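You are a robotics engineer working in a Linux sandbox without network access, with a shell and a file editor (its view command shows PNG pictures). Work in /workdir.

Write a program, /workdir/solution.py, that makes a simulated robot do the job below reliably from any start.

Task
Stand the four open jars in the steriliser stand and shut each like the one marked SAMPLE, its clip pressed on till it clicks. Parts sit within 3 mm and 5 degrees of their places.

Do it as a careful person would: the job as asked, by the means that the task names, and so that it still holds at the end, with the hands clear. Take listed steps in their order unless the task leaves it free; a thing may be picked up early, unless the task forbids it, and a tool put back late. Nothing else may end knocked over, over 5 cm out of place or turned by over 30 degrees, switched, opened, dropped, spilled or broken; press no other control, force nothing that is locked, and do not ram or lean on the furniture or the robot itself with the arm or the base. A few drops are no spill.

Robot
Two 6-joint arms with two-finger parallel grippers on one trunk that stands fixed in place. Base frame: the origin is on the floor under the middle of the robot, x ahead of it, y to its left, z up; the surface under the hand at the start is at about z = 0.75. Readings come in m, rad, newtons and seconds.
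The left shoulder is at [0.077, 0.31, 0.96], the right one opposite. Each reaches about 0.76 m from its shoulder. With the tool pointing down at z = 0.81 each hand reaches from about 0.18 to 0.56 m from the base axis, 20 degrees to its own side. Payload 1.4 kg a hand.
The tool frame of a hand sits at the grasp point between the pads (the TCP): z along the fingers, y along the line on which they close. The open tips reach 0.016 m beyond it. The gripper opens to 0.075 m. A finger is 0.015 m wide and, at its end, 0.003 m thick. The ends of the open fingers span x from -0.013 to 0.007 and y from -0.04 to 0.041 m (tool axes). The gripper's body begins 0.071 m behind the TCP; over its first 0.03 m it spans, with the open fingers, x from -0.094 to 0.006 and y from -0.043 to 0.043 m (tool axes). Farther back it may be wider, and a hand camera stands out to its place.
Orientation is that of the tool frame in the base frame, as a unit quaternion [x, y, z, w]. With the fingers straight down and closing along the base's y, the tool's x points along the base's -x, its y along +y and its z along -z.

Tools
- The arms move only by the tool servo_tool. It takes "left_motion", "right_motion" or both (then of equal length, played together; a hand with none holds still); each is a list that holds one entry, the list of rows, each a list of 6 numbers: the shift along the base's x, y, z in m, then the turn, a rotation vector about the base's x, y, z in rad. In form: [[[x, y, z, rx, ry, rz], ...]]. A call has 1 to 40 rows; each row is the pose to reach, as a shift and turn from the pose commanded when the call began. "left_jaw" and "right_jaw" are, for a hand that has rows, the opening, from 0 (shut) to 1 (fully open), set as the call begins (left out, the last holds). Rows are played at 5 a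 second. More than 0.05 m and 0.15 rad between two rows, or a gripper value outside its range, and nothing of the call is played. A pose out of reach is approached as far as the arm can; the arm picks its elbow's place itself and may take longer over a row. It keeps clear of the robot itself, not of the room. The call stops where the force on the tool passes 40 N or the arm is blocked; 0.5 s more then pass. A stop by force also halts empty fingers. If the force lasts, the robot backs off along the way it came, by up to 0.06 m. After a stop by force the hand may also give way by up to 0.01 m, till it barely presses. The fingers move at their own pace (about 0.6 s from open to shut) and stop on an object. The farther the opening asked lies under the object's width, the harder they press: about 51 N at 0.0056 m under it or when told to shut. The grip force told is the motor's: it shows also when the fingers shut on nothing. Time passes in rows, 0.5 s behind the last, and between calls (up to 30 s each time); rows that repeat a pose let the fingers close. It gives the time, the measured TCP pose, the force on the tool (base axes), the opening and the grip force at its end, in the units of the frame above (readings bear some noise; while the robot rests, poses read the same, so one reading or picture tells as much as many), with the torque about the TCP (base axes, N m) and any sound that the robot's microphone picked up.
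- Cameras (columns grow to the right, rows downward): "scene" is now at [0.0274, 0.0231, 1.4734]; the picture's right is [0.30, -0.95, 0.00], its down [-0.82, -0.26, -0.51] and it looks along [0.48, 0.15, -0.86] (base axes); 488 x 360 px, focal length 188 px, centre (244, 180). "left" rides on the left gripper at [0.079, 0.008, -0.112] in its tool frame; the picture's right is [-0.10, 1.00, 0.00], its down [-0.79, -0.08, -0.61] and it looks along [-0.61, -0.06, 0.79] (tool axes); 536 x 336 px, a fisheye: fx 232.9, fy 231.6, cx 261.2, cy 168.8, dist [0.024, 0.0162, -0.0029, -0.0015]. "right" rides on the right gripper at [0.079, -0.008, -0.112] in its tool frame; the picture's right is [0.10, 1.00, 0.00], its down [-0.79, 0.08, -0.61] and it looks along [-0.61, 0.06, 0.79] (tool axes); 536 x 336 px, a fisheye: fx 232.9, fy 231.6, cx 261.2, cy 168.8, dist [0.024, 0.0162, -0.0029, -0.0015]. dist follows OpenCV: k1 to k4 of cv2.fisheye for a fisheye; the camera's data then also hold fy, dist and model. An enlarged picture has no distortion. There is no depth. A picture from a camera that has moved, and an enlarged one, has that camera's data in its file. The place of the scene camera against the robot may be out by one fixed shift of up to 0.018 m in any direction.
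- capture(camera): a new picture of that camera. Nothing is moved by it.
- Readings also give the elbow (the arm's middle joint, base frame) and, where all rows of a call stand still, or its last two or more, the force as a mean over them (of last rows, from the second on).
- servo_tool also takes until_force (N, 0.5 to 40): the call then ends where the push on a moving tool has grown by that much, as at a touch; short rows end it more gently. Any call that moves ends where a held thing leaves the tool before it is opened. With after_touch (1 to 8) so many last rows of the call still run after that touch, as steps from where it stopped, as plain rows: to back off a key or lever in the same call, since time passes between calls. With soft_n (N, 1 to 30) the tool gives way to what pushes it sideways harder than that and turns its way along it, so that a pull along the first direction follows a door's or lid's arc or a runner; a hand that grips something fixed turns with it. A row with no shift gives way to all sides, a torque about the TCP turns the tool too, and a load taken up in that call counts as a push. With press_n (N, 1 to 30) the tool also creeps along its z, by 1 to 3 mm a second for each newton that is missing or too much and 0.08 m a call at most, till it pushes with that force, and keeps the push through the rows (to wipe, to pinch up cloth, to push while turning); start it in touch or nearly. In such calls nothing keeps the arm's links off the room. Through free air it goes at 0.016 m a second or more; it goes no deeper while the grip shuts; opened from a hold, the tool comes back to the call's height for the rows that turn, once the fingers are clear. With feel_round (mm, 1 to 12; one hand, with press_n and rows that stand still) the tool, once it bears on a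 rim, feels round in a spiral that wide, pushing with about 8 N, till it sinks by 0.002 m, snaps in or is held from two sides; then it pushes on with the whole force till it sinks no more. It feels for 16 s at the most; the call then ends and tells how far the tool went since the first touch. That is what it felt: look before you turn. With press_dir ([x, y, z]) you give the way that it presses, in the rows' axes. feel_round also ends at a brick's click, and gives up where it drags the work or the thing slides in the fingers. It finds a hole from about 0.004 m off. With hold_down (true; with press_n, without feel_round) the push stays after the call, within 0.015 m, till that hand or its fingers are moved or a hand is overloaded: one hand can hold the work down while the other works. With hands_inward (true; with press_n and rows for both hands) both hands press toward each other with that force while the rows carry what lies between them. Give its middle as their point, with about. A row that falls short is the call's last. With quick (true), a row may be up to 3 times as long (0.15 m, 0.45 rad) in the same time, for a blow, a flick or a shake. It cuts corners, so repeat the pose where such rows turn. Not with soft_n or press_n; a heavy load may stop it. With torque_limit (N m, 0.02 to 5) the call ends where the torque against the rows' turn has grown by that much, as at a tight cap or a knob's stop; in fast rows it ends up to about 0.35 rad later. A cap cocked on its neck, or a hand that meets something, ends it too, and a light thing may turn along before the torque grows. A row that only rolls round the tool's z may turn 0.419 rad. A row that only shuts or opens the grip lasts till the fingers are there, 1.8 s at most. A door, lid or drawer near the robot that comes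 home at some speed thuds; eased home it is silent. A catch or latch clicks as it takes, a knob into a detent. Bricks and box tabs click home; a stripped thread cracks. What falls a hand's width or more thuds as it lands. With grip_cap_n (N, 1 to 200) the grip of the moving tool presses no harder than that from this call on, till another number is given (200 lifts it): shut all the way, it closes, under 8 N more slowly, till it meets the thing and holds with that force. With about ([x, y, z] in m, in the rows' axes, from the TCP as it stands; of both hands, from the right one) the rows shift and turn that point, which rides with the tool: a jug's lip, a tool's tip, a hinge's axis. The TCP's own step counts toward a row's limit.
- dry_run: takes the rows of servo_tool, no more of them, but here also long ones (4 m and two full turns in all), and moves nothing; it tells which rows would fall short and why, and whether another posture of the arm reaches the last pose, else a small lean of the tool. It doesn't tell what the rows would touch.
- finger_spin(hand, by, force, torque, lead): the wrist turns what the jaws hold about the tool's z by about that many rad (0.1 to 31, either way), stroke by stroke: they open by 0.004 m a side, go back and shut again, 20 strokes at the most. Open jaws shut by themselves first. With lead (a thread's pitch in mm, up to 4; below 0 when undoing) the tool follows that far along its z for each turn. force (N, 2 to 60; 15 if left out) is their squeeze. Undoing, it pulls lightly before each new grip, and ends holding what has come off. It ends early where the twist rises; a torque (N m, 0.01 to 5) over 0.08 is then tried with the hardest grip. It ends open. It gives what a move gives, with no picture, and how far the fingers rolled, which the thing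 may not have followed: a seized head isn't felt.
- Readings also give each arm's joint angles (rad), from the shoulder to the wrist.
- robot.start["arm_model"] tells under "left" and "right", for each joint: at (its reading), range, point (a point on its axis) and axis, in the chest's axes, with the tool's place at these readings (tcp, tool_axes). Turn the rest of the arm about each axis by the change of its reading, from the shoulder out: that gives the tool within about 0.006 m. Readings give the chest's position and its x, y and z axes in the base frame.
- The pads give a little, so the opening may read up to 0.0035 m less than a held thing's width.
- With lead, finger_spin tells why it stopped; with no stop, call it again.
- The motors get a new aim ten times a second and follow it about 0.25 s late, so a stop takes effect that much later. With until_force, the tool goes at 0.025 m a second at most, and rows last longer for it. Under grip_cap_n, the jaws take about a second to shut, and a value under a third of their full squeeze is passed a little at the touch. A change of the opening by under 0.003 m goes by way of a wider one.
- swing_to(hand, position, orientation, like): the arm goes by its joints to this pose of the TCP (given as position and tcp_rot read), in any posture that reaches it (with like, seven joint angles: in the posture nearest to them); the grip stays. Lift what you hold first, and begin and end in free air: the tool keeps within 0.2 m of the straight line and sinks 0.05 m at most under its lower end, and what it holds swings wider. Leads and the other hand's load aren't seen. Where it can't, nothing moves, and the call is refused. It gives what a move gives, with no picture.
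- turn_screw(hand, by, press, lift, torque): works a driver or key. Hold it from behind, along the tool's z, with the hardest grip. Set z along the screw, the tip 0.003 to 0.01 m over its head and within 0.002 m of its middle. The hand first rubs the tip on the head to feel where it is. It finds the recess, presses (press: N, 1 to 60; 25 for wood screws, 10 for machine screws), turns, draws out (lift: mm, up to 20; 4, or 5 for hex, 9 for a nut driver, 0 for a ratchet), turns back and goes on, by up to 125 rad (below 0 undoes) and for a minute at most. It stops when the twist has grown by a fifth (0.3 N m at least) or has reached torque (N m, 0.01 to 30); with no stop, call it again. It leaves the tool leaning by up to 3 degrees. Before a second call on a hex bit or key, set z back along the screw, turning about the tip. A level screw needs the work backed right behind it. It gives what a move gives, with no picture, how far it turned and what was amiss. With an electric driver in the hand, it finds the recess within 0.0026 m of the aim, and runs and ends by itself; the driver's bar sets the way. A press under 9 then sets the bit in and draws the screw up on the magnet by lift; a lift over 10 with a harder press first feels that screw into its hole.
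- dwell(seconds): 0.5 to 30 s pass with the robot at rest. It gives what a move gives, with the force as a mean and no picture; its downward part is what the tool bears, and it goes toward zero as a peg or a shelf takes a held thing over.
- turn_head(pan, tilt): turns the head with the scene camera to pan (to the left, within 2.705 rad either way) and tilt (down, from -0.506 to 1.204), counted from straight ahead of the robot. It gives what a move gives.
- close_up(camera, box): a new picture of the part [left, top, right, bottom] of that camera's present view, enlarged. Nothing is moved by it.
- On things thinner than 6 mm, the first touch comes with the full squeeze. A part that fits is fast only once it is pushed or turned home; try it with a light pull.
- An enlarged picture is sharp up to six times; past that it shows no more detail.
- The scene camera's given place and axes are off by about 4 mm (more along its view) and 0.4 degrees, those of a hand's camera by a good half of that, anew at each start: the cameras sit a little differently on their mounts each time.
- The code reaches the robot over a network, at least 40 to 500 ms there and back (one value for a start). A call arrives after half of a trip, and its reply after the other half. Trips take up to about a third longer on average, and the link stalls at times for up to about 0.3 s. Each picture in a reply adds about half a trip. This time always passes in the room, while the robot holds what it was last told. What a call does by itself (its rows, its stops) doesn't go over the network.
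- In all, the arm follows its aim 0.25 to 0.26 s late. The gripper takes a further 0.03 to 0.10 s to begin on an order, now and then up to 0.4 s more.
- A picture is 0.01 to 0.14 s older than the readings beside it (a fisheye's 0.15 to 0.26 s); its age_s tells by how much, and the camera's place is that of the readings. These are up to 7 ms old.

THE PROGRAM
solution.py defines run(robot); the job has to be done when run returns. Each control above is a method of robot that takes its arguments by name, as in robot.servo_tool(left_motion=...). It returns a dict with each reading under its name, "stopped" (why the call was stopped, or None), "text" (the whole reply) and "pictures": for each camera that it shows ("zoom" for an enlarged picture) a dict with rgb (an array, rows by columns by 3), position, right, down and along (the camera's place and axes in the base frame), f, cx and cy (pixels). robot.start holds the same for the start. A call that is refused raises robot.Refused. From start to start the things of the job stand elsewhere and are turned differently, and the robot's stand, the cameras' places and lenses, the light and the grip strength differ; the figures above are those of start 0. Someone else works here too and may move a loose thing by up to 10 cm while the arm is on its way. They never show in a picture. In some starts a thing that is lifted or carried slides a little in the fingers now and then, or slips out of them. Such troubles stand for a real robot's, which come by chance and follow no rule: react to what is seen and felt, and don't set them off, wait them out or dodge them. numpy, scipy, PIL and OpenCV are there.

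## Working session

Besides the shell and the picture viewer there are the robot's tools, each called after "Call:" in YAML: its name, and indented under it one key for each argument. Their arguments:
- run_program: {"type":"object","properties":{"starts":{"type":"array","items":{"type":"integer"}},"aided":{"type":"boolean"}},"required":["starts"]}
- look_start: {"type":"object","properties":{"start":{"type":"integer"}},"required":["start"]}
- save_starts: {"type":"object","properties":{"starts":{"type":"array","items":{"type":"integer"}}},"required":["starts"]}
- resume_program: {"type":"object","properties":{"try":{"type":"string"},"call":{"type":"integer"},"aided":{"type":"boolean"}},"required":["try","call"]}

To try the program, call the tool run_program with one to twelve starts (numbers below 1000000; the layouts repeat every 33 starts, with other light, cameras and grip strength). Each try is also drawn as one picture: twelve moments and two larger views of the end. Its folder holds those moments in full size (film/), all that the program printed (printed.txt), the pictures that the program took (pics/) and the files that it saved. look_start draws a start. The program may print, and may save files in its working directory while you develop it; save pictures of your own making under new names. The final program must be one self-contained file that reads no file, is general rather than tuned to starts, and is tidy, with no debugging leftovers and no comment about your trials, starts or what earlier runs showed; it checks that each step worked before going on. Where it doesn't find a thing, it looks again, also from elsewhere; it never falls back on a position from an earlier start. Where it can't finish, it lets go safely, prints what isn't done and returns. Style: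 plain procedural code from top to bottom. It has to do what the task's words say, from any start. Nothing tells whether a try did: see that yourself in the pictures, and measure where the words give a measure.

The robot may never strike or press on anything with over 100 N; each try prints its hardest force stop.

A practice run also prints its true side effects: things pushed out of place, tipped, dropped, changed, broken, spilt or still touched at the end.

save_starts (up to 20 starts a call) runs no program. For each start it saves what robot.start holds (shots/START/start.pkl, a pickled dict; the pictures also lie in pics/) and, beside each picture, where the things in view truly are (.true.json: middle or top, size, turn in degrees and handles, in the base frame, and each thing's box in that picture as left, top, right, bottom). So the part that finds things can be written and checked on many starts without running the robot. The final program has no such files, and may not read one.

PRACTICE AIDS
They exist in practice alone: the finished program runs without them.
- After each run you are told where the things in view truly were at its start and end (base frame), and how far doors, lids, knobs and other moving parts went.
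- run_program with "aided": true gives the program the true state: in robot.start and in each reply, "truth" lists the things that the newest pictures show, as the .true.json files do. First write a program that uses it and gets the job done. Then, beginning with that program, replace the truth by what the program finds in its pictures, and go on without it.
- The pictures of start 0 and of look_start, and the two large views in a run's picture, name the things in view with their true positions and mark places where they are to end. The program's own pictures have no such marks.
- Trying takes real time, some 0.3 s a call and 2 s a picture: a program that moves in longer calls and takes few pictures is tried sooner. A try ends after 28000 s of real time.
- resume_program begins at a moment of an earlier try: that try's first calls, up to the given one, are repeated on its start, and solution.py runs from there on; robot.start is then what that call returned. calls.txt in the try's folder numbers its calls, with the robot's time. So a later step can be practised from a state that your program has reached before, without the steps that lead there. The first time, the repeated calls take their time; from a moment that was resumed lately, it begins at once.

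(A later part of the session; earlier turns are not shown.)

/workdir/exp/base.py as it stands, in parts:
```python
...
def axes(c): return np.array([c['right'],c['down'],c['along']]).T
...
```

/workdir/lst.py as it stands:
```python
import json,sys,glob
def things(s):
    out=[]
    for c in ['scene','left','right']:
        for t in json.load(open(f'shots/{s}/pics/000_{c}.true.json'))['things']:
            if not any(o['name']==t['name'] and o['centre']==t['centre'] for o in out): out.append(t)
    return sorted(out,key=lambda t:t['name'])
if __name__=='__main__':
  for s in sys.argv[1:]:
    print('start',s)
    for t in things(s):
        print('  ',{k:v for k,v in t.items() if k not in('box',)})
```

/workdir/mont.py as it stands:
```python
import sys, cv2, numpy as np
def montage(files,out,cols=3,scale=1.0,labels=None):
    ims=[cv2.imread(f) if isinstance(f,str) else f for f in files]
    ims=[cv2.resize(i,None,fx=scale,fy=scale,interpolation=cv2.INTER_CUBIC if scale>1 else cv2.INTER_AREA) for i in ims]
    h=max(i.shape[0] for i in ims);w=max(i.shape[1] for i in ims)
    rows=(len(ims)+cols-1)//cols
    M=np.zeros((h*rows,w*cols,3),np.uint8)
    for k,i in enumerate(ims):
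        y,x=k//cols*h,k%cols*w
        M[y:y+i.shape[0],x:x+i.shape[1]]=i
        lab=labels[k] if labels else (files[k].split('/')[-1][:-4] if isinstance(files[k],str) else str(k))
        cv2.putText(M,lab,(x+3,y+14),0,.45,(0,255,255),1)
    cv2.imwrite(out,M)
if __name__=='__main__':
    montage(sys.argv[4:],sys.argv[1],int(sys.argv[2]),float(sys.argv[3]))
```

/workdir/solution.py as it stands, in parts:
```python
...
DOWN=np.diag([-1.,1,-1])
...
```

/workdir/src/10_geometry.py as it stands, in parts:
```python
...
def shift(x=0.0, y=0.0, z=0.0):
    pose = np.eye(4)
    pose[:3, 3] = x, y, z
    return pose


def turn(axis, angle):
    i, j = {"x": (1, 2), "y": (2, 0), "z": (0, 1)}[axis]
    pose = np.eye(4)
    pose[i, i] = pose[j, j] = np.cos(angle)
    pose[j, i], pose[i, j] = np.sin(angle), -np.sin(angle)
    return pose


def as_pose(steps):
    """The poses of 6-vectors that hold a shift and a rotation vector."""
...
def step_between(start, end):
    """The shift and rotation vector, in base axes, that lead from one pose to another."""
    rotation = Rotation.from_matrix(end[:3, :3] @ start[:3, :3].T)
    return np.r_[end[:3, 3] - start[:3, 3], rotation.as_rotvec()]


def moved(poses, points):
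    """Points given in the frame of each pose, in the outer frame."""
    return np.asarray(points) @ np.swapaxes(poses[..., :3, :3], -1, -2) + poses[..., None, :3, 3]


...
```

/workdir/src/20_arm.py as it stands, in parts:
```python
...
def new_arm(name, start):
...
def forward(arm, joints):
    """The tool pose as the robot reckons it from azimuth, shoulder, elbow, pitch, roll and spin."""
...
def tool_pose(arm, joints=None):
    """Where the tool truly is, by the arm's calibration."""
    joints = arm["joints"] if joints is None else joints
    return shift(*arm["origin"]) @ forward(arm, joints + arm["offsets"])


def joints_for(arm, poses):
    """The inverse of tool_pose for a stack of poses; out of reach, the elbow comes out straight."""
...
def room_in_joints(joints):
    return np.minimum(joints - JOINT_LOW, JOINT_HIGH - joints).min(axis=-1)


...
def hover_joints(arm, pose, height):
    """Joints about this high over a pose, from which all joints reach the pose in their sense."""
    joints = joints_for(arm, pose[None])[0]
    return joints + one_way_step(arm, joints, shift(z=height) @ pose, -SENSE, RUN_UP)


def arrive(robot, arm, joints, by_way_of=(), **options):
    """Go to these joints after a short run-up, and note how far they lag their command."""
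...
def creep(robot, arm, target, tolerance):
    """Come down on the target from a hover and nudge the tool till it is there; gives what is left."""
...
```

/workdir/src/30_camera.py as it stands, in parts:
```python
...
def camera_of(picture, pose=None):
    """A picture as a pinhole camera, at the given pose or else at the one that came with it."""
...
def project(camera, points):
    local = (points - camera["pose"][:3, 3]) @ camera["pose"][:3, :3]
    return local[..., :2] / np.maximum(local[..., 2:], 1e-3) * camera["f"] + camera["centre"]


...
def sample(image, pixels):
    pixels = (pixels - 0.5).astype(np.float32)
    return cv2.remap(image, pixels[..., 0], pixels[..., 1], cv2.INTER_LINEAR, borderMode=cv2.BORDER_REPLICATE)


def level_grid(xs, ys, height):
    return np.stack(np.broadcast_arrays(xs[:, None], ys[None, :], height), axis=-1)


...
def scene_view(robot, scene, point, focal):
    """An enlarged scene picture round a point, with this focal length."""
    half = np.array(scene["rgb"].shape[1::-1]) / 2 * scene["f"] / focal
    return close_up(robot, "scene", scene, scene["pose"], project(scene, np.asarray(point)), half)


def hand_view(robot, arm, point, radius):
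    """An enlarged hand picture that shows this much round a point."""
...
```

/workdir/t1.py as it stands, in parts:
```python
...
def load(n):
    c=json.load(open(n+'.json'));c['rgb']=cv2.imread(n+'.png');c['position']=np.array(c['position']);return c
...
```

View /workdir/pics/m.png

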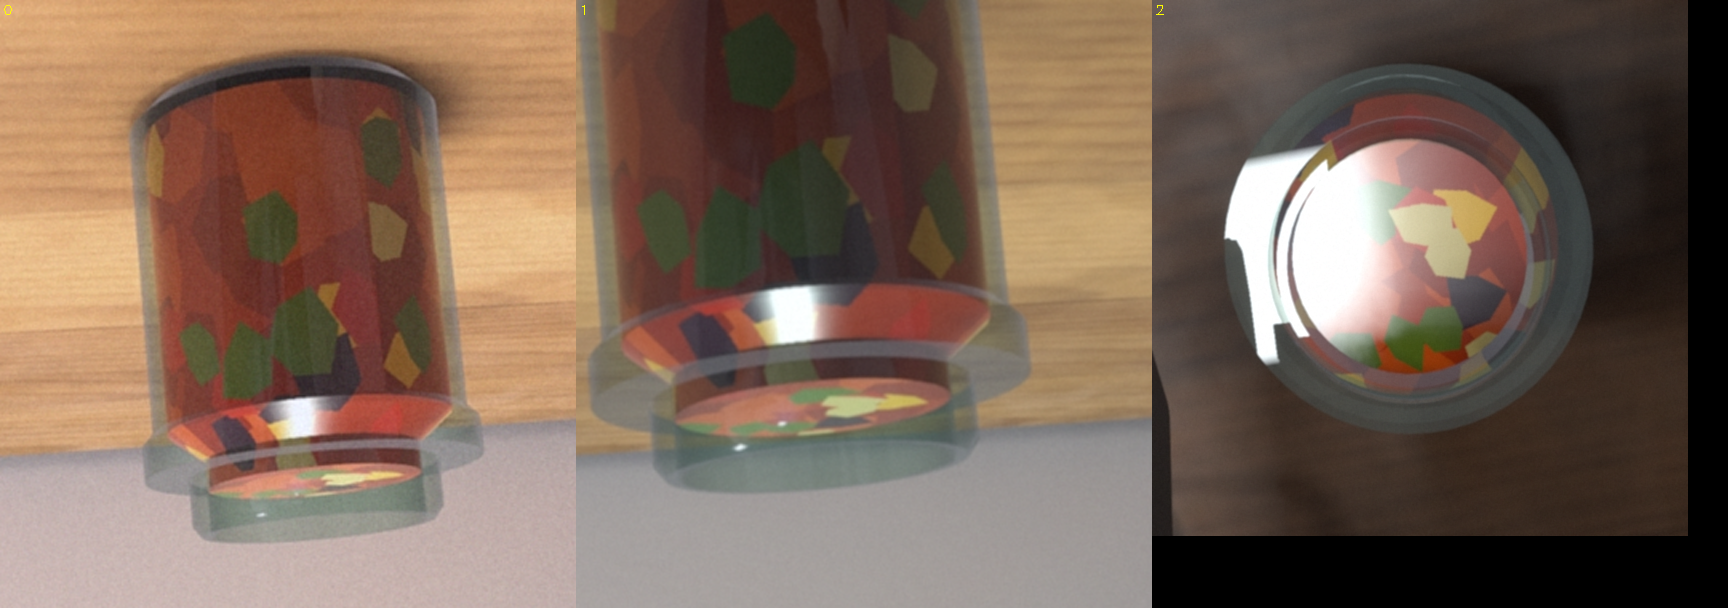

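```bash
cd /workdir; cat > src/40_shapes.py <<'E'
# ---------------------------------------------------------------- shapes and their edges

def unit(vectors):
    return vectors / np.maximum(np.linalg.norm(vectors, axis=-1, keepdims=True), 1e-12)


def edge(start, end, normals, seen, hidden):
    """Points along an edge, each with its direction, the normals of the two faces that meet there,
    and its weight when neither, one or both of these faces are turned to the camera."""
    count = max(1, round(np.linalg.norm(end - start) / 0.003))
    return [np.r_[start + (end - start) * (k + 0.5) / count, unit(end - start), *normals, hidden, 1, seen]
            for k in range(count)]


def turned_shape(profile, hidden=0.0, at=(0, 0), facets=48):
    """The edges of a solid of revolution; its profile runs anticlockwise in (radius, height), in mm."""
    profile = np.array(profile) / 1000
    normals = unit(np.roll(profile, -1, axis=0) - profile)[:, ::-1] * [1, -1]
    step, rows = 2 * np.pi / facets, []

    def around(vector, angle):
        return np.array([vector[0] * np.cos(angle), vector[0] * np.sin(angle), vector[1]])

    for k, corner in enumerate(profile):
        following = profile[(k + 1) % len(profile)]
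        for angle in np.arange(facets) * step:
            if corner[0] > 0:
                rows.append(np.r_[around(corner, angle), around((1, 0), angle + np.pi / 2),
                                  around(normals[k - 1], angle), around(normals[k], angle), hidden, 1, 1])
            if abs(normals[k][0]) > 0.5:
                rows += edge(around(corner, angle), around(following, angle),
                             [around(normals[k], angle + way * step / 2) for way in (-1, 1)], 0, 0)
    return np.array(rows) + np.r_[at, np.zeros(13)]


def bar_shape(profile, width):
    """The edges of a bar along x; its profile runs anticlockwise in (y, z), in mm."""
    profile = np.c_[np.zeros(len(profile)), profile] / 1000
    normals = np.cross(unit(np.roll(profile, -1, axis=0) - profile), [1, 0, 0])
    half, rows = np.array([width / 2000, 0, 0]), []
    for k, corner in enumerate(profile):
        rows += edge(corner - half, corner + half, [normals[k - 1], normals[k]], 1, 0)
        for end in (half, -half):
            rows += edge(corner + end, profile[(k + 1) % len(profile)] + end, [normals[k], unit(end)], 1, 0)
    return np.array(rows)


def raised(shape, height):
    return shape + np.r_[0, 0, height, np.zeros(12)]


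def mirrored(half):
    return half + [(-y, z) for y, z in half[::-1]]


SHAPES = {
    "jar": np.r_[turned_shape([(0, 4), (24.5, 4), (24.5, 56), (18.3, 62), (18.3, 66.5), (0, 66.5)]),
                 turned_shape([(0, 0), (25, 0), (27, 2), (27, 58.5), (29, 58.5), (29, 64.5), (21.5, 64.5),
                               (21.5, 72.5), (20, 74), (18.5, 74), (0, 66)])],
    "ring": turned_shape([(22.5, 0), (29, 0), (29, 3), (22.5, 3)]),
    "lid": turned_shape([(0, 11), (22.7, 11), (22.7, 0), (29, 0), (29, 15), (0, 15)], hidden=0.6),
    "clip": np.r_[bar_shape(mirrored([(30, 28.5), (30, 5), (34, 0), (35, 1), (31.7, 5.5), (31.7, 30)]), 16),
                  bar_shape(mirrored([(8, 30), (8, 42)]), 15)],
    "cup": turned_shape([(31, 0), (33.5, 0), (33.5, 22), (31, 22)]),
}


def visible_edges(camera, shape, pose, cover):
    """The edge points of a shape that the picture should show: places, pixels, normals and weights."""
    sight = moved(np.linalg.inv(pose), [camera["pose"][:3, 3]]) - shape[:, :3]
    facing = ((shape[:, 6:9] * sight).sum(1) > 0).astype(int) + ((shape[:, 9:12] * sight).sum(1) > 0)
    weights = shape[np.arange(len(shape)), 12 + facing]
    points = moved(pose, shape[:, :3])
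    pixels = project(camera, points)
    along = project(camera, moved(pose, shape[:, :3] + shape[:, 3:6] * 1e-4)) - pixels
    shown = (weights > 0) & (pixels > 2).all(1) & (pixels < np.array(cover.shape[::-1]) - 2).all(1)
    shown[shown] = ~cover[tuple(pixels[shown, ::-1].astype(int).T)]
    return points[shown], pixels[shown], unit(along[shown, ::-1] * [1, -1]), weights[shown]


def edges_across(camera, pixels, normals, reach):
    """The strength and exact offset of the picture's edges on a line across each edge point."""
    if "log" not in camera:
        camera["log"] = cv2.GaussianBlur(np.log(camera["rgb"].astype(np.float32) + 25), (0, 0), 0.7)
    offsets = np.arange(-reach - 2, reach + 3)
    lines = pixels[:, None] + normals[:, None] * offsets[:, None]
    aside = normals[:, None, ::-1] * [1, -1]
    colours = np.mean([sample(camera["log"], lines + aside * k) for k in (-2.4, -1.2, 0, 1.2, 2.4)], axis=0)
    slope = np.linalg.norm(colours[:, 2:] - colours[:, :-2], axis=-1)
    before, here, after = slope[:, :-2], slope[:, 1:-1], slope[:, 2:]
    peak = (here > before) & (here >= after)
    exact = offsets[2:-2] + peak * 0.5 * (after - before) / np.maximum(2 * here - before - after, 1e-6)
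    return peak * here**2 / (here**2 + 0.08**2), exact


def edge_support(camera, shape, pose, cover, slack=1.2):
    """The share of a shape's edges that the picture confirms at this pose."""
    _, pixels, normals, weights = visible_edges(camera, shape, pose, cover)
    if len(pixels) < 12:
        return 0.0
    strength, exact = edges_across(camera, pixels, normals, int(3 * slack))
    return np.average((strength * np.exp(-0.5 * (exact / slack)**2)).max(1), weights=weights)


def align(camera, shape, guess, frame, spread, cover, centre, scatter, count):
    """Pull the edges of a shape onto those of the picture from many starting points round a centre.
    Poses count in units of the spread, from the guess, in the frame's axes. Gives the best few."""
    def pose_at(values):
        return frame @ as_pose(values * spread) @ np.linalg.inv(frame) @ guess

    points, pixels, normals, weights = visible_edges(camera, shape, pose_at(centre), cover)
    if len(pixels) < 12:
        return []
    nudges = pose_at(centre + np.eye(6) * 1e-3) @ np.linalg.inv(pose_at(centre))
    slopes = ((project(camera, moved(nudges, points)) - pixels) * normals).sum(-1).T * 1e3
    reach = int(np.clip(2.5 * scatter * np.linalg.norm(slopes, axis=1).max(), 6, 60))
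    strength, exact = edges_across(camera, pixels, normals, reach)
    strongest = np.argsort(-strength, axis=1)[:, :max(4, reach // 2)]
    strength, exact = (np.take_along_axis(table, strongest, 1) for table in (strength, exact))
    gaps = exact[:, None, :] - np.arange(-reach, reach + 1)[:, None]
    squares = (slopes[:, :, None] * slopes[:, None, :]).reshape(-1, 36)
    steps = np.random.default_rng(0).normal(0, scatter, (count, 6))
    steps[0], rows = 0, np.arange(len(pixels))
    for slack in (5, 3, 2, 1.2) if count > 1 else (2, 1.2):
        pull = strength[:, None, :] * np.exp(-0.5 * (gaps / slack)**2)
        match, nearest = pull.max(2), np.take_along_axis(exact, pull.argmax(2), 1)
        for _ in range(4):
            columns = np.clip(np.rint(steps @ slopes.T) + reach, 0, 2 * reach).astype(int)
            trust = match[rows, columns] * weights * 0.15 / slack**2
            steps = np.linalg.solve((trust @ squares).reshape(-1, 6, 6) + np.eye(6),
                                    ((trust * nearest[rows, columns]) @ slopes - centre)[..., None])[..., 0]
    merit = match[rows, columns] @ weights / weights.sum() - 0.005 * ((centre + steps)**2).sum(1)
    best = []
    for step in steps[np.argsort(-merit)]:
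        if len(best) < 4 and all(np.abs(slopes @ (step - other)).mean() > 1.5 for other in best):
            best.append(step)
    return [(centre + step, pose_at(centre + step)) for step in best]


def fit_shape(camera, shape, guess, frame, spread, cover=None):
    """The pose near the guess at which a shape's edges match the picture best, and how well they do.
    The spread tells how far the guess may be off, as a shift and a turn in the frame's axes."""
    cover = np.zeros(camera["rgb"].shape[:2], bool) if cover is None else cover
    problem = (camera, shape, guess, frame, np.array(spread), cover)
    results = [(-1.0, guess, 0.0)]
    for values, pose in align(*problem, np.zeros(6), 1.0, 120):
        for scatter, count in ((0.25, 20), (0.0, 1)):
            values, pose = (align(*problem, values, scatter, count) or [(values, pose)])[0]
        support = edge_support(camera, shape, pose, cover)
        results.append((support - 0.005 * values @ values, pose, support))
    return max(results, key=lambda result: result[0])[1:]


E
cat > dev.py <<'E'
"""development helpers (not part of the solution)"""
import os
os.environ['OMP_NUM_THREADS']='1';os.environ['OPENBLAS_NUM_THREADS']='1'
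import glob,pickle,time,json,sys
for _f in sorted(glob.glob('/workdir/src/[0-8]*.py')): exec(compile(open(_f).read(),_f,'exec'))
from mont import montage
np.set_printoptions(precision=4,suppress=True,linewidth=170)
cv2.setNumThreads(1)
def draw(camera,items,scale=1,cover=None):
    im=cv2.resize(camera['rgb'][...,::-1],None,fx=scale,fy=scale,interpolation=cv2.INTER_CUBIC).copy()
    cov=np.zeros(camera['rgb'].shape[:2],bool) if cover is None else cover
    for shape,pose,col in items:
        if isinstance(shape,str): shape=SHAPES[shape]
        _,px,n,w=visible_edges(camera,shape,pose,cov)
        for u in px: cv2.circle(im,tuple(int(v) for v in (u*scale-.5)*8),7,col,-1,cv2.LINE_AA,3)
    return im
def pics(x):
    if isinstance(x,dict):
        if 'rgb' in x: return [x]
        return sum([pics(v) for v in x.values()],[])
    if isinstance(x,(list,tuple)): return sum([pics(v) for v in x],[])
    return []
E
cat > t10.py <<'E'
from dev import *
a=pics(pickle.load(open('runs/010_start3/e2.pkl','rb')))
ims=[]
for k,kind,P,mid,px,yaw in ((2,'lid',[.342,-.177,.762],.008,(262,205),0),(3,'clip',[.423,-.138,.762],.03,(262,255),.3),(4,'clip',[.423,-.138,.762],.03,(255,275),.3),(5,'jar',[.578,.218,.75],.037,(305,265),0),(6,'jar',[.337,.285,.762],.066,(275,272),0),(7,'ring',[.348,.475,.776],.002,(262,278),0)):
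    c=camera_of(a[k]);P=np.array(P)+[0,0,mid]
    ray=c['pose'][:3,:3]@np.r_[(np.array(px)-c['centre'])/c['f'],1];p=c['pose'][:3,3]+unit(ray)*np.linalg.norm(P-c['pose'][:3,3])
    g=shift(*p)@shift(z=-mid)@turn('z',yaw);t=time.time()
    pose,s=fit_shape(c,SHAPES[kind],g,shift(*p),[.005,.005,.005,.08,.08,.3 if kind=='clip' else 0])
    print(kind,round(s,2),step_between(g,pose),round(time.time()-t,2))
    ims.append(draw(c,[(kind,pose,(255,255,0))]))
montage(ims,'pics/m.png',3,1)
E
python3 t10.py
```

```text
lid 0.34 [ 0.0041  0.0022 -0.0004  0.0037  0.028   0.    ] 0.09
clip 0.62 [ 0.0049 -0.0002  0.0002 -0.0245  0.0379 -0.4431] 0.07
clip 0.51 [-0.0026 -0.0001  0.     -0.0087  0.0752 -0.4409] 0.08
jar 0.27 [-0.0002  0.004  -0.005  -0.0504  0.0704  0.    ] 0.21
jar 0.53 [-0.0023 -0.0034  0.0034 -0.0187  0.0219  0.    ] 0.19
ring 0.82 [ 0.0008  0.0008  0.0046 -0.02    0.0087  0.    ] 0.04
```

View /workdir/pics/m.png

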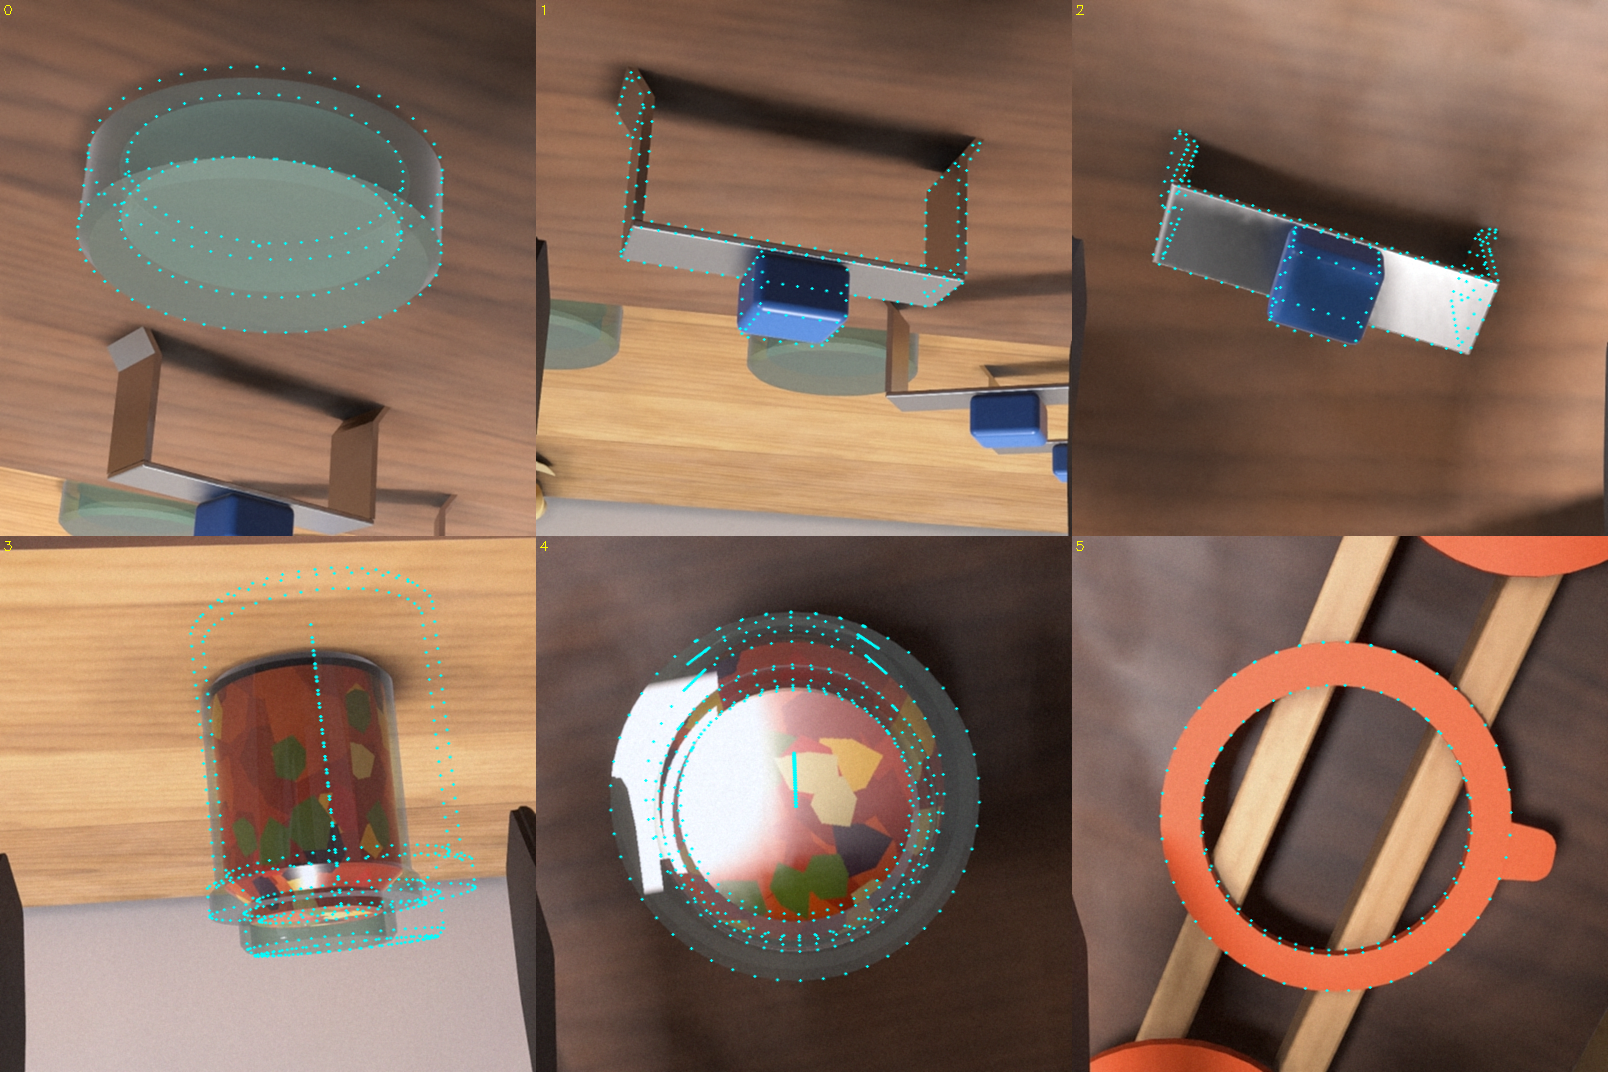

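```bash
cd /workdir; python3 - <<'E'
import re
s=open('src/40_shapes.py').read()
s=s.replace("            if abs(normals[k][0]) > 0.5:\n","            if corner[0] > 0 and abs(normals[k][0]) > 0.5:\n")
open('src/40_shapes.py','w').write(s)
E
cat > src/50_space.py <<'E'
# ---------------------------------------------------------------- free space

TABLE, BOARD, PLATE = 0.75, 0.762, 0.765
CELL = 0.002
MAP_X, MAP_Y = np.arange(0.0, 0.9, CELL), np.arange(-0.7, 0.8, CELL)
# Sections of a finger in the tool frame: z, x of its back, and its thickness.
FINGER = np.array([(0.015, -0.006, 0.003), (0.0, -0.018, 0.007), (-0.02, -0.037, 0.012),
                   (-0.04, -0.06, 0.022), (-0.056, -0.096, 0.03)])
FINGER_FRONT = 0.006


def finger_points(opening, side):
    levels = np.r_[FINGER[0, 0], 0.008, np.arange(0, -0.057, -0.014)]
    backs, thicknesses = (np.interp(-levels, -FINGER[:, 0], FINGER[:, k]) for k in (1, 2))
    return np.array([(x, side * (opening / 2 + y), z) for z, back, thickness in zip(levels, backs, thicknesses)
                     for x in np.linspace(back, FINGER_FRONT, 3) for y in (0, thickness)])


def hand_points(opening):
    """Points on the fingers, the palm, the wrist and the camera, in the tool frame."""
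    palm = [(x, y, -0.062) for x in (-0.094, -0.044, 0.006) for y in (-0.045, -0.015, 0.015, 0.045)]
    wrist = [(x, y, z) for x in (-0.075, -0.013) for y in (-0.03, 0.03) for z in (-0.11, -0.16, -0.24)]
    camera = [(x, y, z) for x, z in ((0.068, -0.118), (0.085, -0.1), (0.11, -0.118)) for y in (-0.024, 0, 0.024)]
    return np.r_[finger_points(opening, 1), finger_points(opening, -1), palm, wrist, camera]


def cells_of(points):
    cells = np.rint((points[..., :2] - [MAP_X[0], MAP_Y[0]]) / CELL).astype(int)
    return np.clip(cells, 0, [len(MAP_X) - 1, len(MAP_Y) - 1])


def height_at(heights, points):
    cells = cells_of(points)
    return heights[cells[..., 0], cells[..., 1]]


def add_block(heights, points):
    """Raise the height map to the top of these points, all over their outline."""
    block = np.zeros_like(heights)
    cv2.fillConvexPoly(block, cv2.convexHull(cells_of(points)[:, ::-1].astype(np.int32)), points[:, 2].max())
    np.maximum(heights, block, out=heights)


def widened(heights, margin):
    size = 2 * round(margin / CELL) + 1
    return cv2.dilate(heights, cv2.getStructuringElement(cv2.MORPH_ELLIPSE, (size, size)))


def travel(robot, arm, goal, heights, load=np.zeros((0, 3)), **options):
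    """Rise, cross over everything in the height map and come down at the goal joints."""
    start, end = tool_pose(arm), tool_pose(arm, goal)
    step = step_between(start, end)
    count = int(max(np.linalg.norm(step[:3]) / 0.03, np.abs(goal - arm["joints"]).max() / 0.085,
                    np.linalg.norm(step[3:]) / 0.1)) + 2
    poses = np.array([tool_pose(arm, joints) for joints in np.linspace(arm["joints"], goal, count)])
    points = moved(poses, np.r_[hand_points(FULL_OPENING), load])
    rise = (height_at(widened(heights, 0.03), points) + 0.025 - points[..., 2]).max(axis=1)
    poses[:, 2, 3] = max(start[2, 3], end[2, 3], (poses[:, 2, 3] + rise).max())
    path = np.clip(joints_for(arm, poses), JOINT_LOW, JOINT_HIGH)
    ways = np.tanh(np.diff(path, axis=0, prepend=[arm["joints"]]) / 0.004)
    path = np.clip(path + arm["lag"] + (ways - SENSE) * FRICTION_BAND / 2, JOINT_LOW, JOINT_HIGH)
    return arrive(robot, arm, goal, [path[0], *path, path[-1]], **options)


def park(robot, arm, heights):
    """Take the hand to the side, out of the scene camera's view and the other arm's way."""
    pose = shift(0.18, 0.48 * arm["side"], 1.0) @ turn("z", arm["side"]) @ DOWN
    if np.linalg.norm(step_between(tool_pose(arm), pose)[:3]) > 0.05:
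        travel(robot, arm, joints_for(arm, pose[None])[0], heights)


E
cat > src/60_calibration.py <<'E'
# ---------------------------------------------------------------- calibration on the stand

HOLE_PITCH = 0.0119
CUP_PLACES = [(x, y) for x in (0.048, -0.048) for y in (0.048, -0.048)]
STAND_SHAPE = np.concatenate([turned_shape([(0, -3), (108, -3), (108, 0), (0, 0)], facets=96)]
                             + [SHAPES["cup"] + np.r_[place, np.zeros(13)] for place in CUP_PLACES])


def find_holes(camera, stand, reach):
    """The places of small round dark spots at the level of the stand's plate, in the stand's frame."""
    fine = 0.0005
    axis = np.arange(-reach, reach, fine)
    grey = camera["rgb"].astype(np.float32).mean(axis=2)
    top = cv2.GaussianBlur(sample(grey, project(camera, moved(stand, level_grid(axis, axis, 0.0)))), (0, 0), 1)
    ground = cv2.morphologyEx(top, cv2.MORPH_CLOSE, cv2.getStructuringElement(cv2.MORPH_ELLIPSE, (17, 17)))
    dark = 1 - top / (ground + 1)
    _, labels, boxes, _ = cv2.connectedComponentsWithStats((dark > 0.25).astype(np.uint8))
    spots = []
    for label, (left, up, width, height, area) in enumerate(boxes):
        if 20 < area < 130 and area > 0.62 * width * height and max(width, height) < 1.45 * min(width, height):
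            window = np.s_[up:up + height, left:left + width]
            weights = (labels[window] == label) * np.clip(dark[window] - 0.25, 0, 0.2)
            spots.append((np.mgrid[window] * weights).sum(axis=(1, 2)) / weights.sum())
    return np.reshape(spots, (-1, 2)) * fine - reach


def number_holes(spots):
    """Grid numbers for the spots, counted from one in their midst, and which spots lie on the grid."""
    distances, neighbours = cKDTree(spots).query(spots, 5)
    regular = (np.abs(distances[:, 1:] / HOLE_PITCH - 1) < 0.25).all(axis=1)
    if regular.sum() < 4:
        return spots, np.zeros(len(spots), bool)
    away = np.linalg.norm(spots - np.median(spots[regular], axis=0), axis=1)
    first = np.argmin(np.where(regular, away, np.inf))
    links = (spots[neighbours[first, 1:]] - spots[first]) @ [1, 1j]
    numbers = (spots - spots[first]) @ [1, 1j] / (links**4).mean()**0.25
    numbers, away = np.c_[numbers.real, numbers.imag], np.linalg.norm(spots - spots[first], axis=1)
    for radius, slack in ((0.022, 0.3), (0.035, 0.2), (0.05, 0.15), (0.08, 0.12), (0.2, 0.1), (0.2, 0.06)):
        good = (away < radius) & (np.abs(numbers - np.rint(numbers)).max(axis=1) < slack)
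        mapping = cv2.findHomography(spots[good], np.rint(numbers[good]))[0] if good.sum() > 4 else None
        if mapping is None:
            return spots, np.zeros(len(spots), bool)
        numbers = cv2.perspectiveTransform(spots[None], mapping)[0]
    return np.rint(numbers), good


def sight_stand(camera, stand):
    """The camera's pose in the stand's frame, from the holes and the cups; None if they don't show."""
    spots = find_holes(camera, stand, 0.15)
    numbers, good = number_holes(spots) if len(spots) >= 30 else (spots, np.zeros(0, bool))
    if good.sum() < 30:
        return None
    pixels = project(camera, moved(stand, np.c_[spots[good], np.zeros(good.sum())]))
    numbers = numbers[good] + np.rint((spots[good] / HOLE_PITCH - numbers[good]).mean(axis=0))
    holes, rough = np.c_[numbers * HOLE_PITCH, np.zeros(len(numbers))], np.linalg.inv(stand) @ camera["pose"]
    solution = least_squares(lambda step: (project(dict(camera, pose=as_pose(step) @ rough), holes) - pixels).ravel(),
                             np.zeros(6), loss="cauchy", f_scale=0.2, x_scale=0.01)
    seen, cover = dict(camera, pose=as_pose(solution.x) @ rough), np.zeros(camera["rgb"].shape[:2], bool)
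    middles = [shift(i * HOLE_PITCH, j * HOLE_PITCH) for i in range(-5, 6) for j in range(-5, 6)]
    supports = [edge_support(seen, STAND_SHAPE, middle, cover, slack=1.5) for middle in middles]
    return np.linalg.inv(middles[np.argmax(supports)]) @ seen["pose"] if max(supports) > 0.4 else None


def viewpoints(arm, stand):
    """Joints from which the hand camera sees the stand well, each unlike those before it."""
    way = stand[:3, 3] - arm["base"]
    facing = shift(*arm["base"][:2]) @ turn("z", np.arctan2(way[1], way[0]))
    poses = np.array([facing @ shift(out, aside, z) @ turn("z", heading) @ turn("y", -lean) @ DOWN
                      for out in np.arange(0.22, 0.66, 0.04) for aside in (-0.1, 0, 0.1) for z in (0.93, 0.99)
                      for heading in (-0.7, -0.35, 0, 0.35, 0.7) for lean in (-0.3, 0, 0.3, 0.55, 0.75)])
    joints, cameras = joints_for(arm, poses), poses @ arm["mount"]
    sight = stand[:3, 3] - cameras[:, :3, 3]
    local = np.einsum("nij,ni->nj", cameras[:, :3, :3], unit(sight))
    good = ((room_in_joints(joints) > 0.15) & (unit(sight)[:, 2] < -0.55) & (np.linalg.norm(sight, axis=1) < 0.42)
            & (np.abs(local[:, 0]) < 0.25) & (local[:, 1] < -0.1) & (local[:, 1] > -0.45) & (poses[:, 0, 3] > 0.27))
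    joints = joints[good]
    chosen = [joints[np.argmin(np.linalg.norm(joints - np.median(joints, axis=0), axis=1))]]
    for _ in range(9):
        chosen.append(joints[np.argmax(cKDTree(chosen).query(joints)[0])])
    return chosen


def fit_arm(arm, stand, views, mount, mount_spread):
    """Set the arm's joint offsets, origin and camera mount so that they explain its views of the stand."""
    spread = np.r_[np.full(6, 0.025), 0.015, 0.015, 0.002, mount_spread]

    def errors(values):
        arm["offsets"], arm["origin"], step = np.split(values * spread, [6, 9])
        arm["mount"] = mount @ as_pose(step)
        misses = [step_between(stand, tool_pose(arm, joints) @ arm["mount"] @ np.linalg.inv(seen))
                  for joints, seen in views]
        return np.r_[(np.array(misses) / [6e-4, 6e-4, 6e-4, 2e-3, 2e-3, 2e-3]).ravel(), values]

    errors(least_squares(errors, np.zeros(15), loss="soft_l1", f_scale=3).x)


def calibrate(robot, arm, stand, heights):
    """Find where the arm truly stands against its readings; False if it cannot see the stand."""
    mount, views = arm["mount"], []
    for joints in viewpoints(arm, stand):
        travel(robot, arm, joints, heights, opening=FULL_OPENING)
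        seen = sight_stand(hand_view(robot, arm, stand[:3, 3], 0.125), stand)
        if seen is not None:
            views.append((arm["joints"], seen))
            fit_arm(arm, stand, views, mount, [0.002, 0.002, 0.003, 0.004, 0.004, 0.004])
        if len(views) == 6:
            break
    return len(views) >= 3


E
cat > build.sh <<'E'
#!/bin/bash
# ./build.sh [extra parts]: solution.py = src/* + extras
cd /workdir; cat src/*.py "$@" > solution.py
E
chmod +x build.sh
cat > exp/d1.py <<'E'
import pickle,time
def run(robot):
    log={'cal':[],'tips':[],'moves':[]}
    arms=[new_arm(n,robot.start) for n in ('left','right')]
    heights=np.full((len(MAP_X),len(MAP_Y)),.885,np.float32)
    for a in arms: park(robot,a,heights)
    robot.turn_head(pan=.15,tilt=1.03)
    scene=camera_of(robot.capture(camera='scene')['pictures']['scene'])
    tiles=[scene_view(robot,scene,[x,y,.77],800) for x in (.64,.34) for y in (.47,.10,-.27)]
    log['scene']=scene;log['tiles']=tiles;log['truth']=robot.start['truth']
    tr=robot.start['truth'];tr=tr['things'] if isinstance(tr,dict) else tr
    t=[t for t in tr if 'stand' in t['name']][0]
    stand=shift(*t['centre'][:2],PLATE)@turn('z',np.radians((t['yaw']+45)%90-45))
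    log['standview']=scene_view(robot,scene,stand[:3,3],1100)
    global sight_stand
    old=sight_stand
    try:
      for a in arms:
        def spy(camera,stand):
            seen=old(camera,stand);camera.pop('log',0)
            log['cal'].append((a['name'],camera,a['joints'],a['command'],seen,stand))
            if sum(c[0]==a['name'] for c in log['cal']) in (1,4):
                c=hand_view(robot,a,tool_pose(a)[:3,3],.058);c['mount']=m0;log['tips'].append((a['name'],c,a['opening']))
            return seen
        sight_stand=spy;m0=a['mount'].copy()
        ok=calibrate(robot,a,stand,heights)
        e=[]
        for k in range(3):
            d=stand[:3,3]-a['base'];az=np.arctan2(d[1],d[0])+(k-1)*.15;r=(.35,.5,.6)[k]
            T=shift(*a['base'][:2],.9)@turn('z',az)@shift(r)@turn('y',-(0,.35,.65)[k])@DOWN
            h=hover_joints(a,T,.04);travel(robot,a,h,heights);hv=step_between(T,tool_pose(a))
            T=shift(*np.random.normal(0,.0015,3))@T
            global play
            oldplay=play
            def spyplay(*x,**y):
                r=oldplay(*x,**y);log['moves'].append((a['name'],k,step_between(tool_pose(a),T),a['command']-a['joints'],hv));return r
            play=spyplay;m=creep(robot,a,T,.0007);play=oldplay;e.append(np.linalg.norm(m)*1e3)
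        log[a['name']]={k:v for k,v in a.items() if k!='lens'}
        print(a['name'],ok,sum(c[0]==a['name'] for c in log['cal']),np.round(e,1))
        park(robot,a,heights)
    finally: pickle.dump(log,open('log.pkl','wb'))
E
./build.sh exp/d1.py
cat > t11.py <<'E'
from dev import *
from lst import things
res=pickle.load(open('pics/cal.pkl','rb'))
stand=shift(.406,.11,.765)
for h,r,q,c,d,e,G,u in res[::6]:
    t=time.time();s=sight_stand(camera_of(c),stand)
    print(h,None if s is None else step_between(camera_of(d)['pose'],stand@s),round(time.time()-t,2))
st=pickle.load(open('shots/3/start.pkl','rb'))
for n in ('left','right'):
    a=new_arm(n,st);print(forward(a,a['joints'])[:3,3],st[n+'_position'],joints_for(a,tool_pose(a)[None])-a['joints'],a['mount'][:3,3])
    for S in ([.406,.11],[.57,.22],[.34,0],[.34,.22],[.57,0]): print(np.array([tool_pose(a,q)[:3,3] for q in viewpoints(a,shift(*S,.765))[:6]]).round(2).tolist())
E
python3 t11.py
```

```text
left [ 0.0009 -0.0008 -0.002   0.0003 -0.0005  0.0005] 0.33
left [ 0.0004  0.0016 -0.0016 -0.0009 -0.0004 -0.0003] 0.31
left [ 0.0004  0.0013 -0.0021  0.0006  0.0003  0.0001] 0.31
left [ 0.0013 -0.0009 -0.0017  0.0003 -0.0001  0.0002] 0.3
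right [-0.0003  0.0017 -0.0016 -0.0003  0.0004  0.0004] 0.31
right [-0.0002  0.0018 -0.002  -0.0006  0.0002  0.0001] 0.31
right [ 0.0016 -0.0001 -0.0019 -0.0002  0.0001  0.0003] 0.3
right [ 0.0002  0.0015 -0.0016 -0.0005  0.0003 -0.0001] 0.3
[0.276  0.4374 0.9741] [0.276, 0.4374, 0.9741] [[-0. -0.  0.  0.  0.  0.]] [ 0.0799  0.0073 -0.1114]
[[0.32, 0.16, 0.99], [0.27, 0.07, 0.93], [0.34, 0.03, 0.93], [0.3, 0.28, 0.93], [0.29, 0.17, 0.93], [0.29, 0.17, 0.99]]
[[0.47, 0.23, 0.93], [0.38, 0.15, 0.93], [0.41, 0.35, 0.93], [0.44, 0.24, 0.93], [0.49, 0.33, 0.99], [0.46, 0.14, 0.99]]
[[0.34, 0.15, 0.99], [0.32, 0.02, 0.93], [0.34, 0.15, 0.93], [0.42, 0.06, 0.99], [0.29, 0.05, 0.93], [0.32, 0.02, 0.93]]
[[0.31, 0.23, 0.93], [0.28, 0.13, 0.93], [0.3, 0.34, 0.93], [0.28, 0.13, 0.99], [0.27, 0.24, 0.93], [0.38, 0.31, 0.99]]
[[0.46, 0.07, 0.93], [0.37, 0.0, 0.93], [0.47, 0.17, 0.93], [0.46, 0.07, 0.93], [0.49, 0.05, 0.93], [0.49, 0.05, 0.93]]
[ 0.3001 -0.1487  0.9774] [0.3001, -0.1487, 0.9774] [[-0. -0. -0.  0. -0.  0.]] [ 0.0784 -0.0077 -0.113 ]
[[0.33, 0.02, 0.93], [0.31, 0.15, 0.93], [0.31, -0.01, 0.93], [0.38, 0.08, 0.93], [0.41, -0.04, 0.93], [0.28, -0.04, 0.93]]
[[0.44, 0.09, 0.93], [0.44, 0.09, 0.99], [0.44, 0.09, 0.99], [0.47, 0.11, 0.93], [0.47, 0.11, 0.93], [0.47, 0.11, 0.93]]
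[[0.37, -0.12, 0.93], [0.32, -0.02, 0.93], [0.42, -0.06, 0.99], [0.28, -0.21, 0.93], [0.34, -0.15, 0.93], [0.29, -0.05, 0.93]]
[[0.28, 0.11, 0.93], [0.28, 0.11, 0.93], [0.3, 0.14, 0.93], [0.35, 0.02, 0.93], [0.35, 0.02, 0.93], [0.3, 0.14, 0.93]]
[[0.46, -0.07, 0.93], [0.47, -0.17, 0.93], [0.37, -0.0, 0.93], [0.46, -0.07, 0.93], [0.49, -0.05, 0.93], [0.49, -0.05, 0.93]]
```

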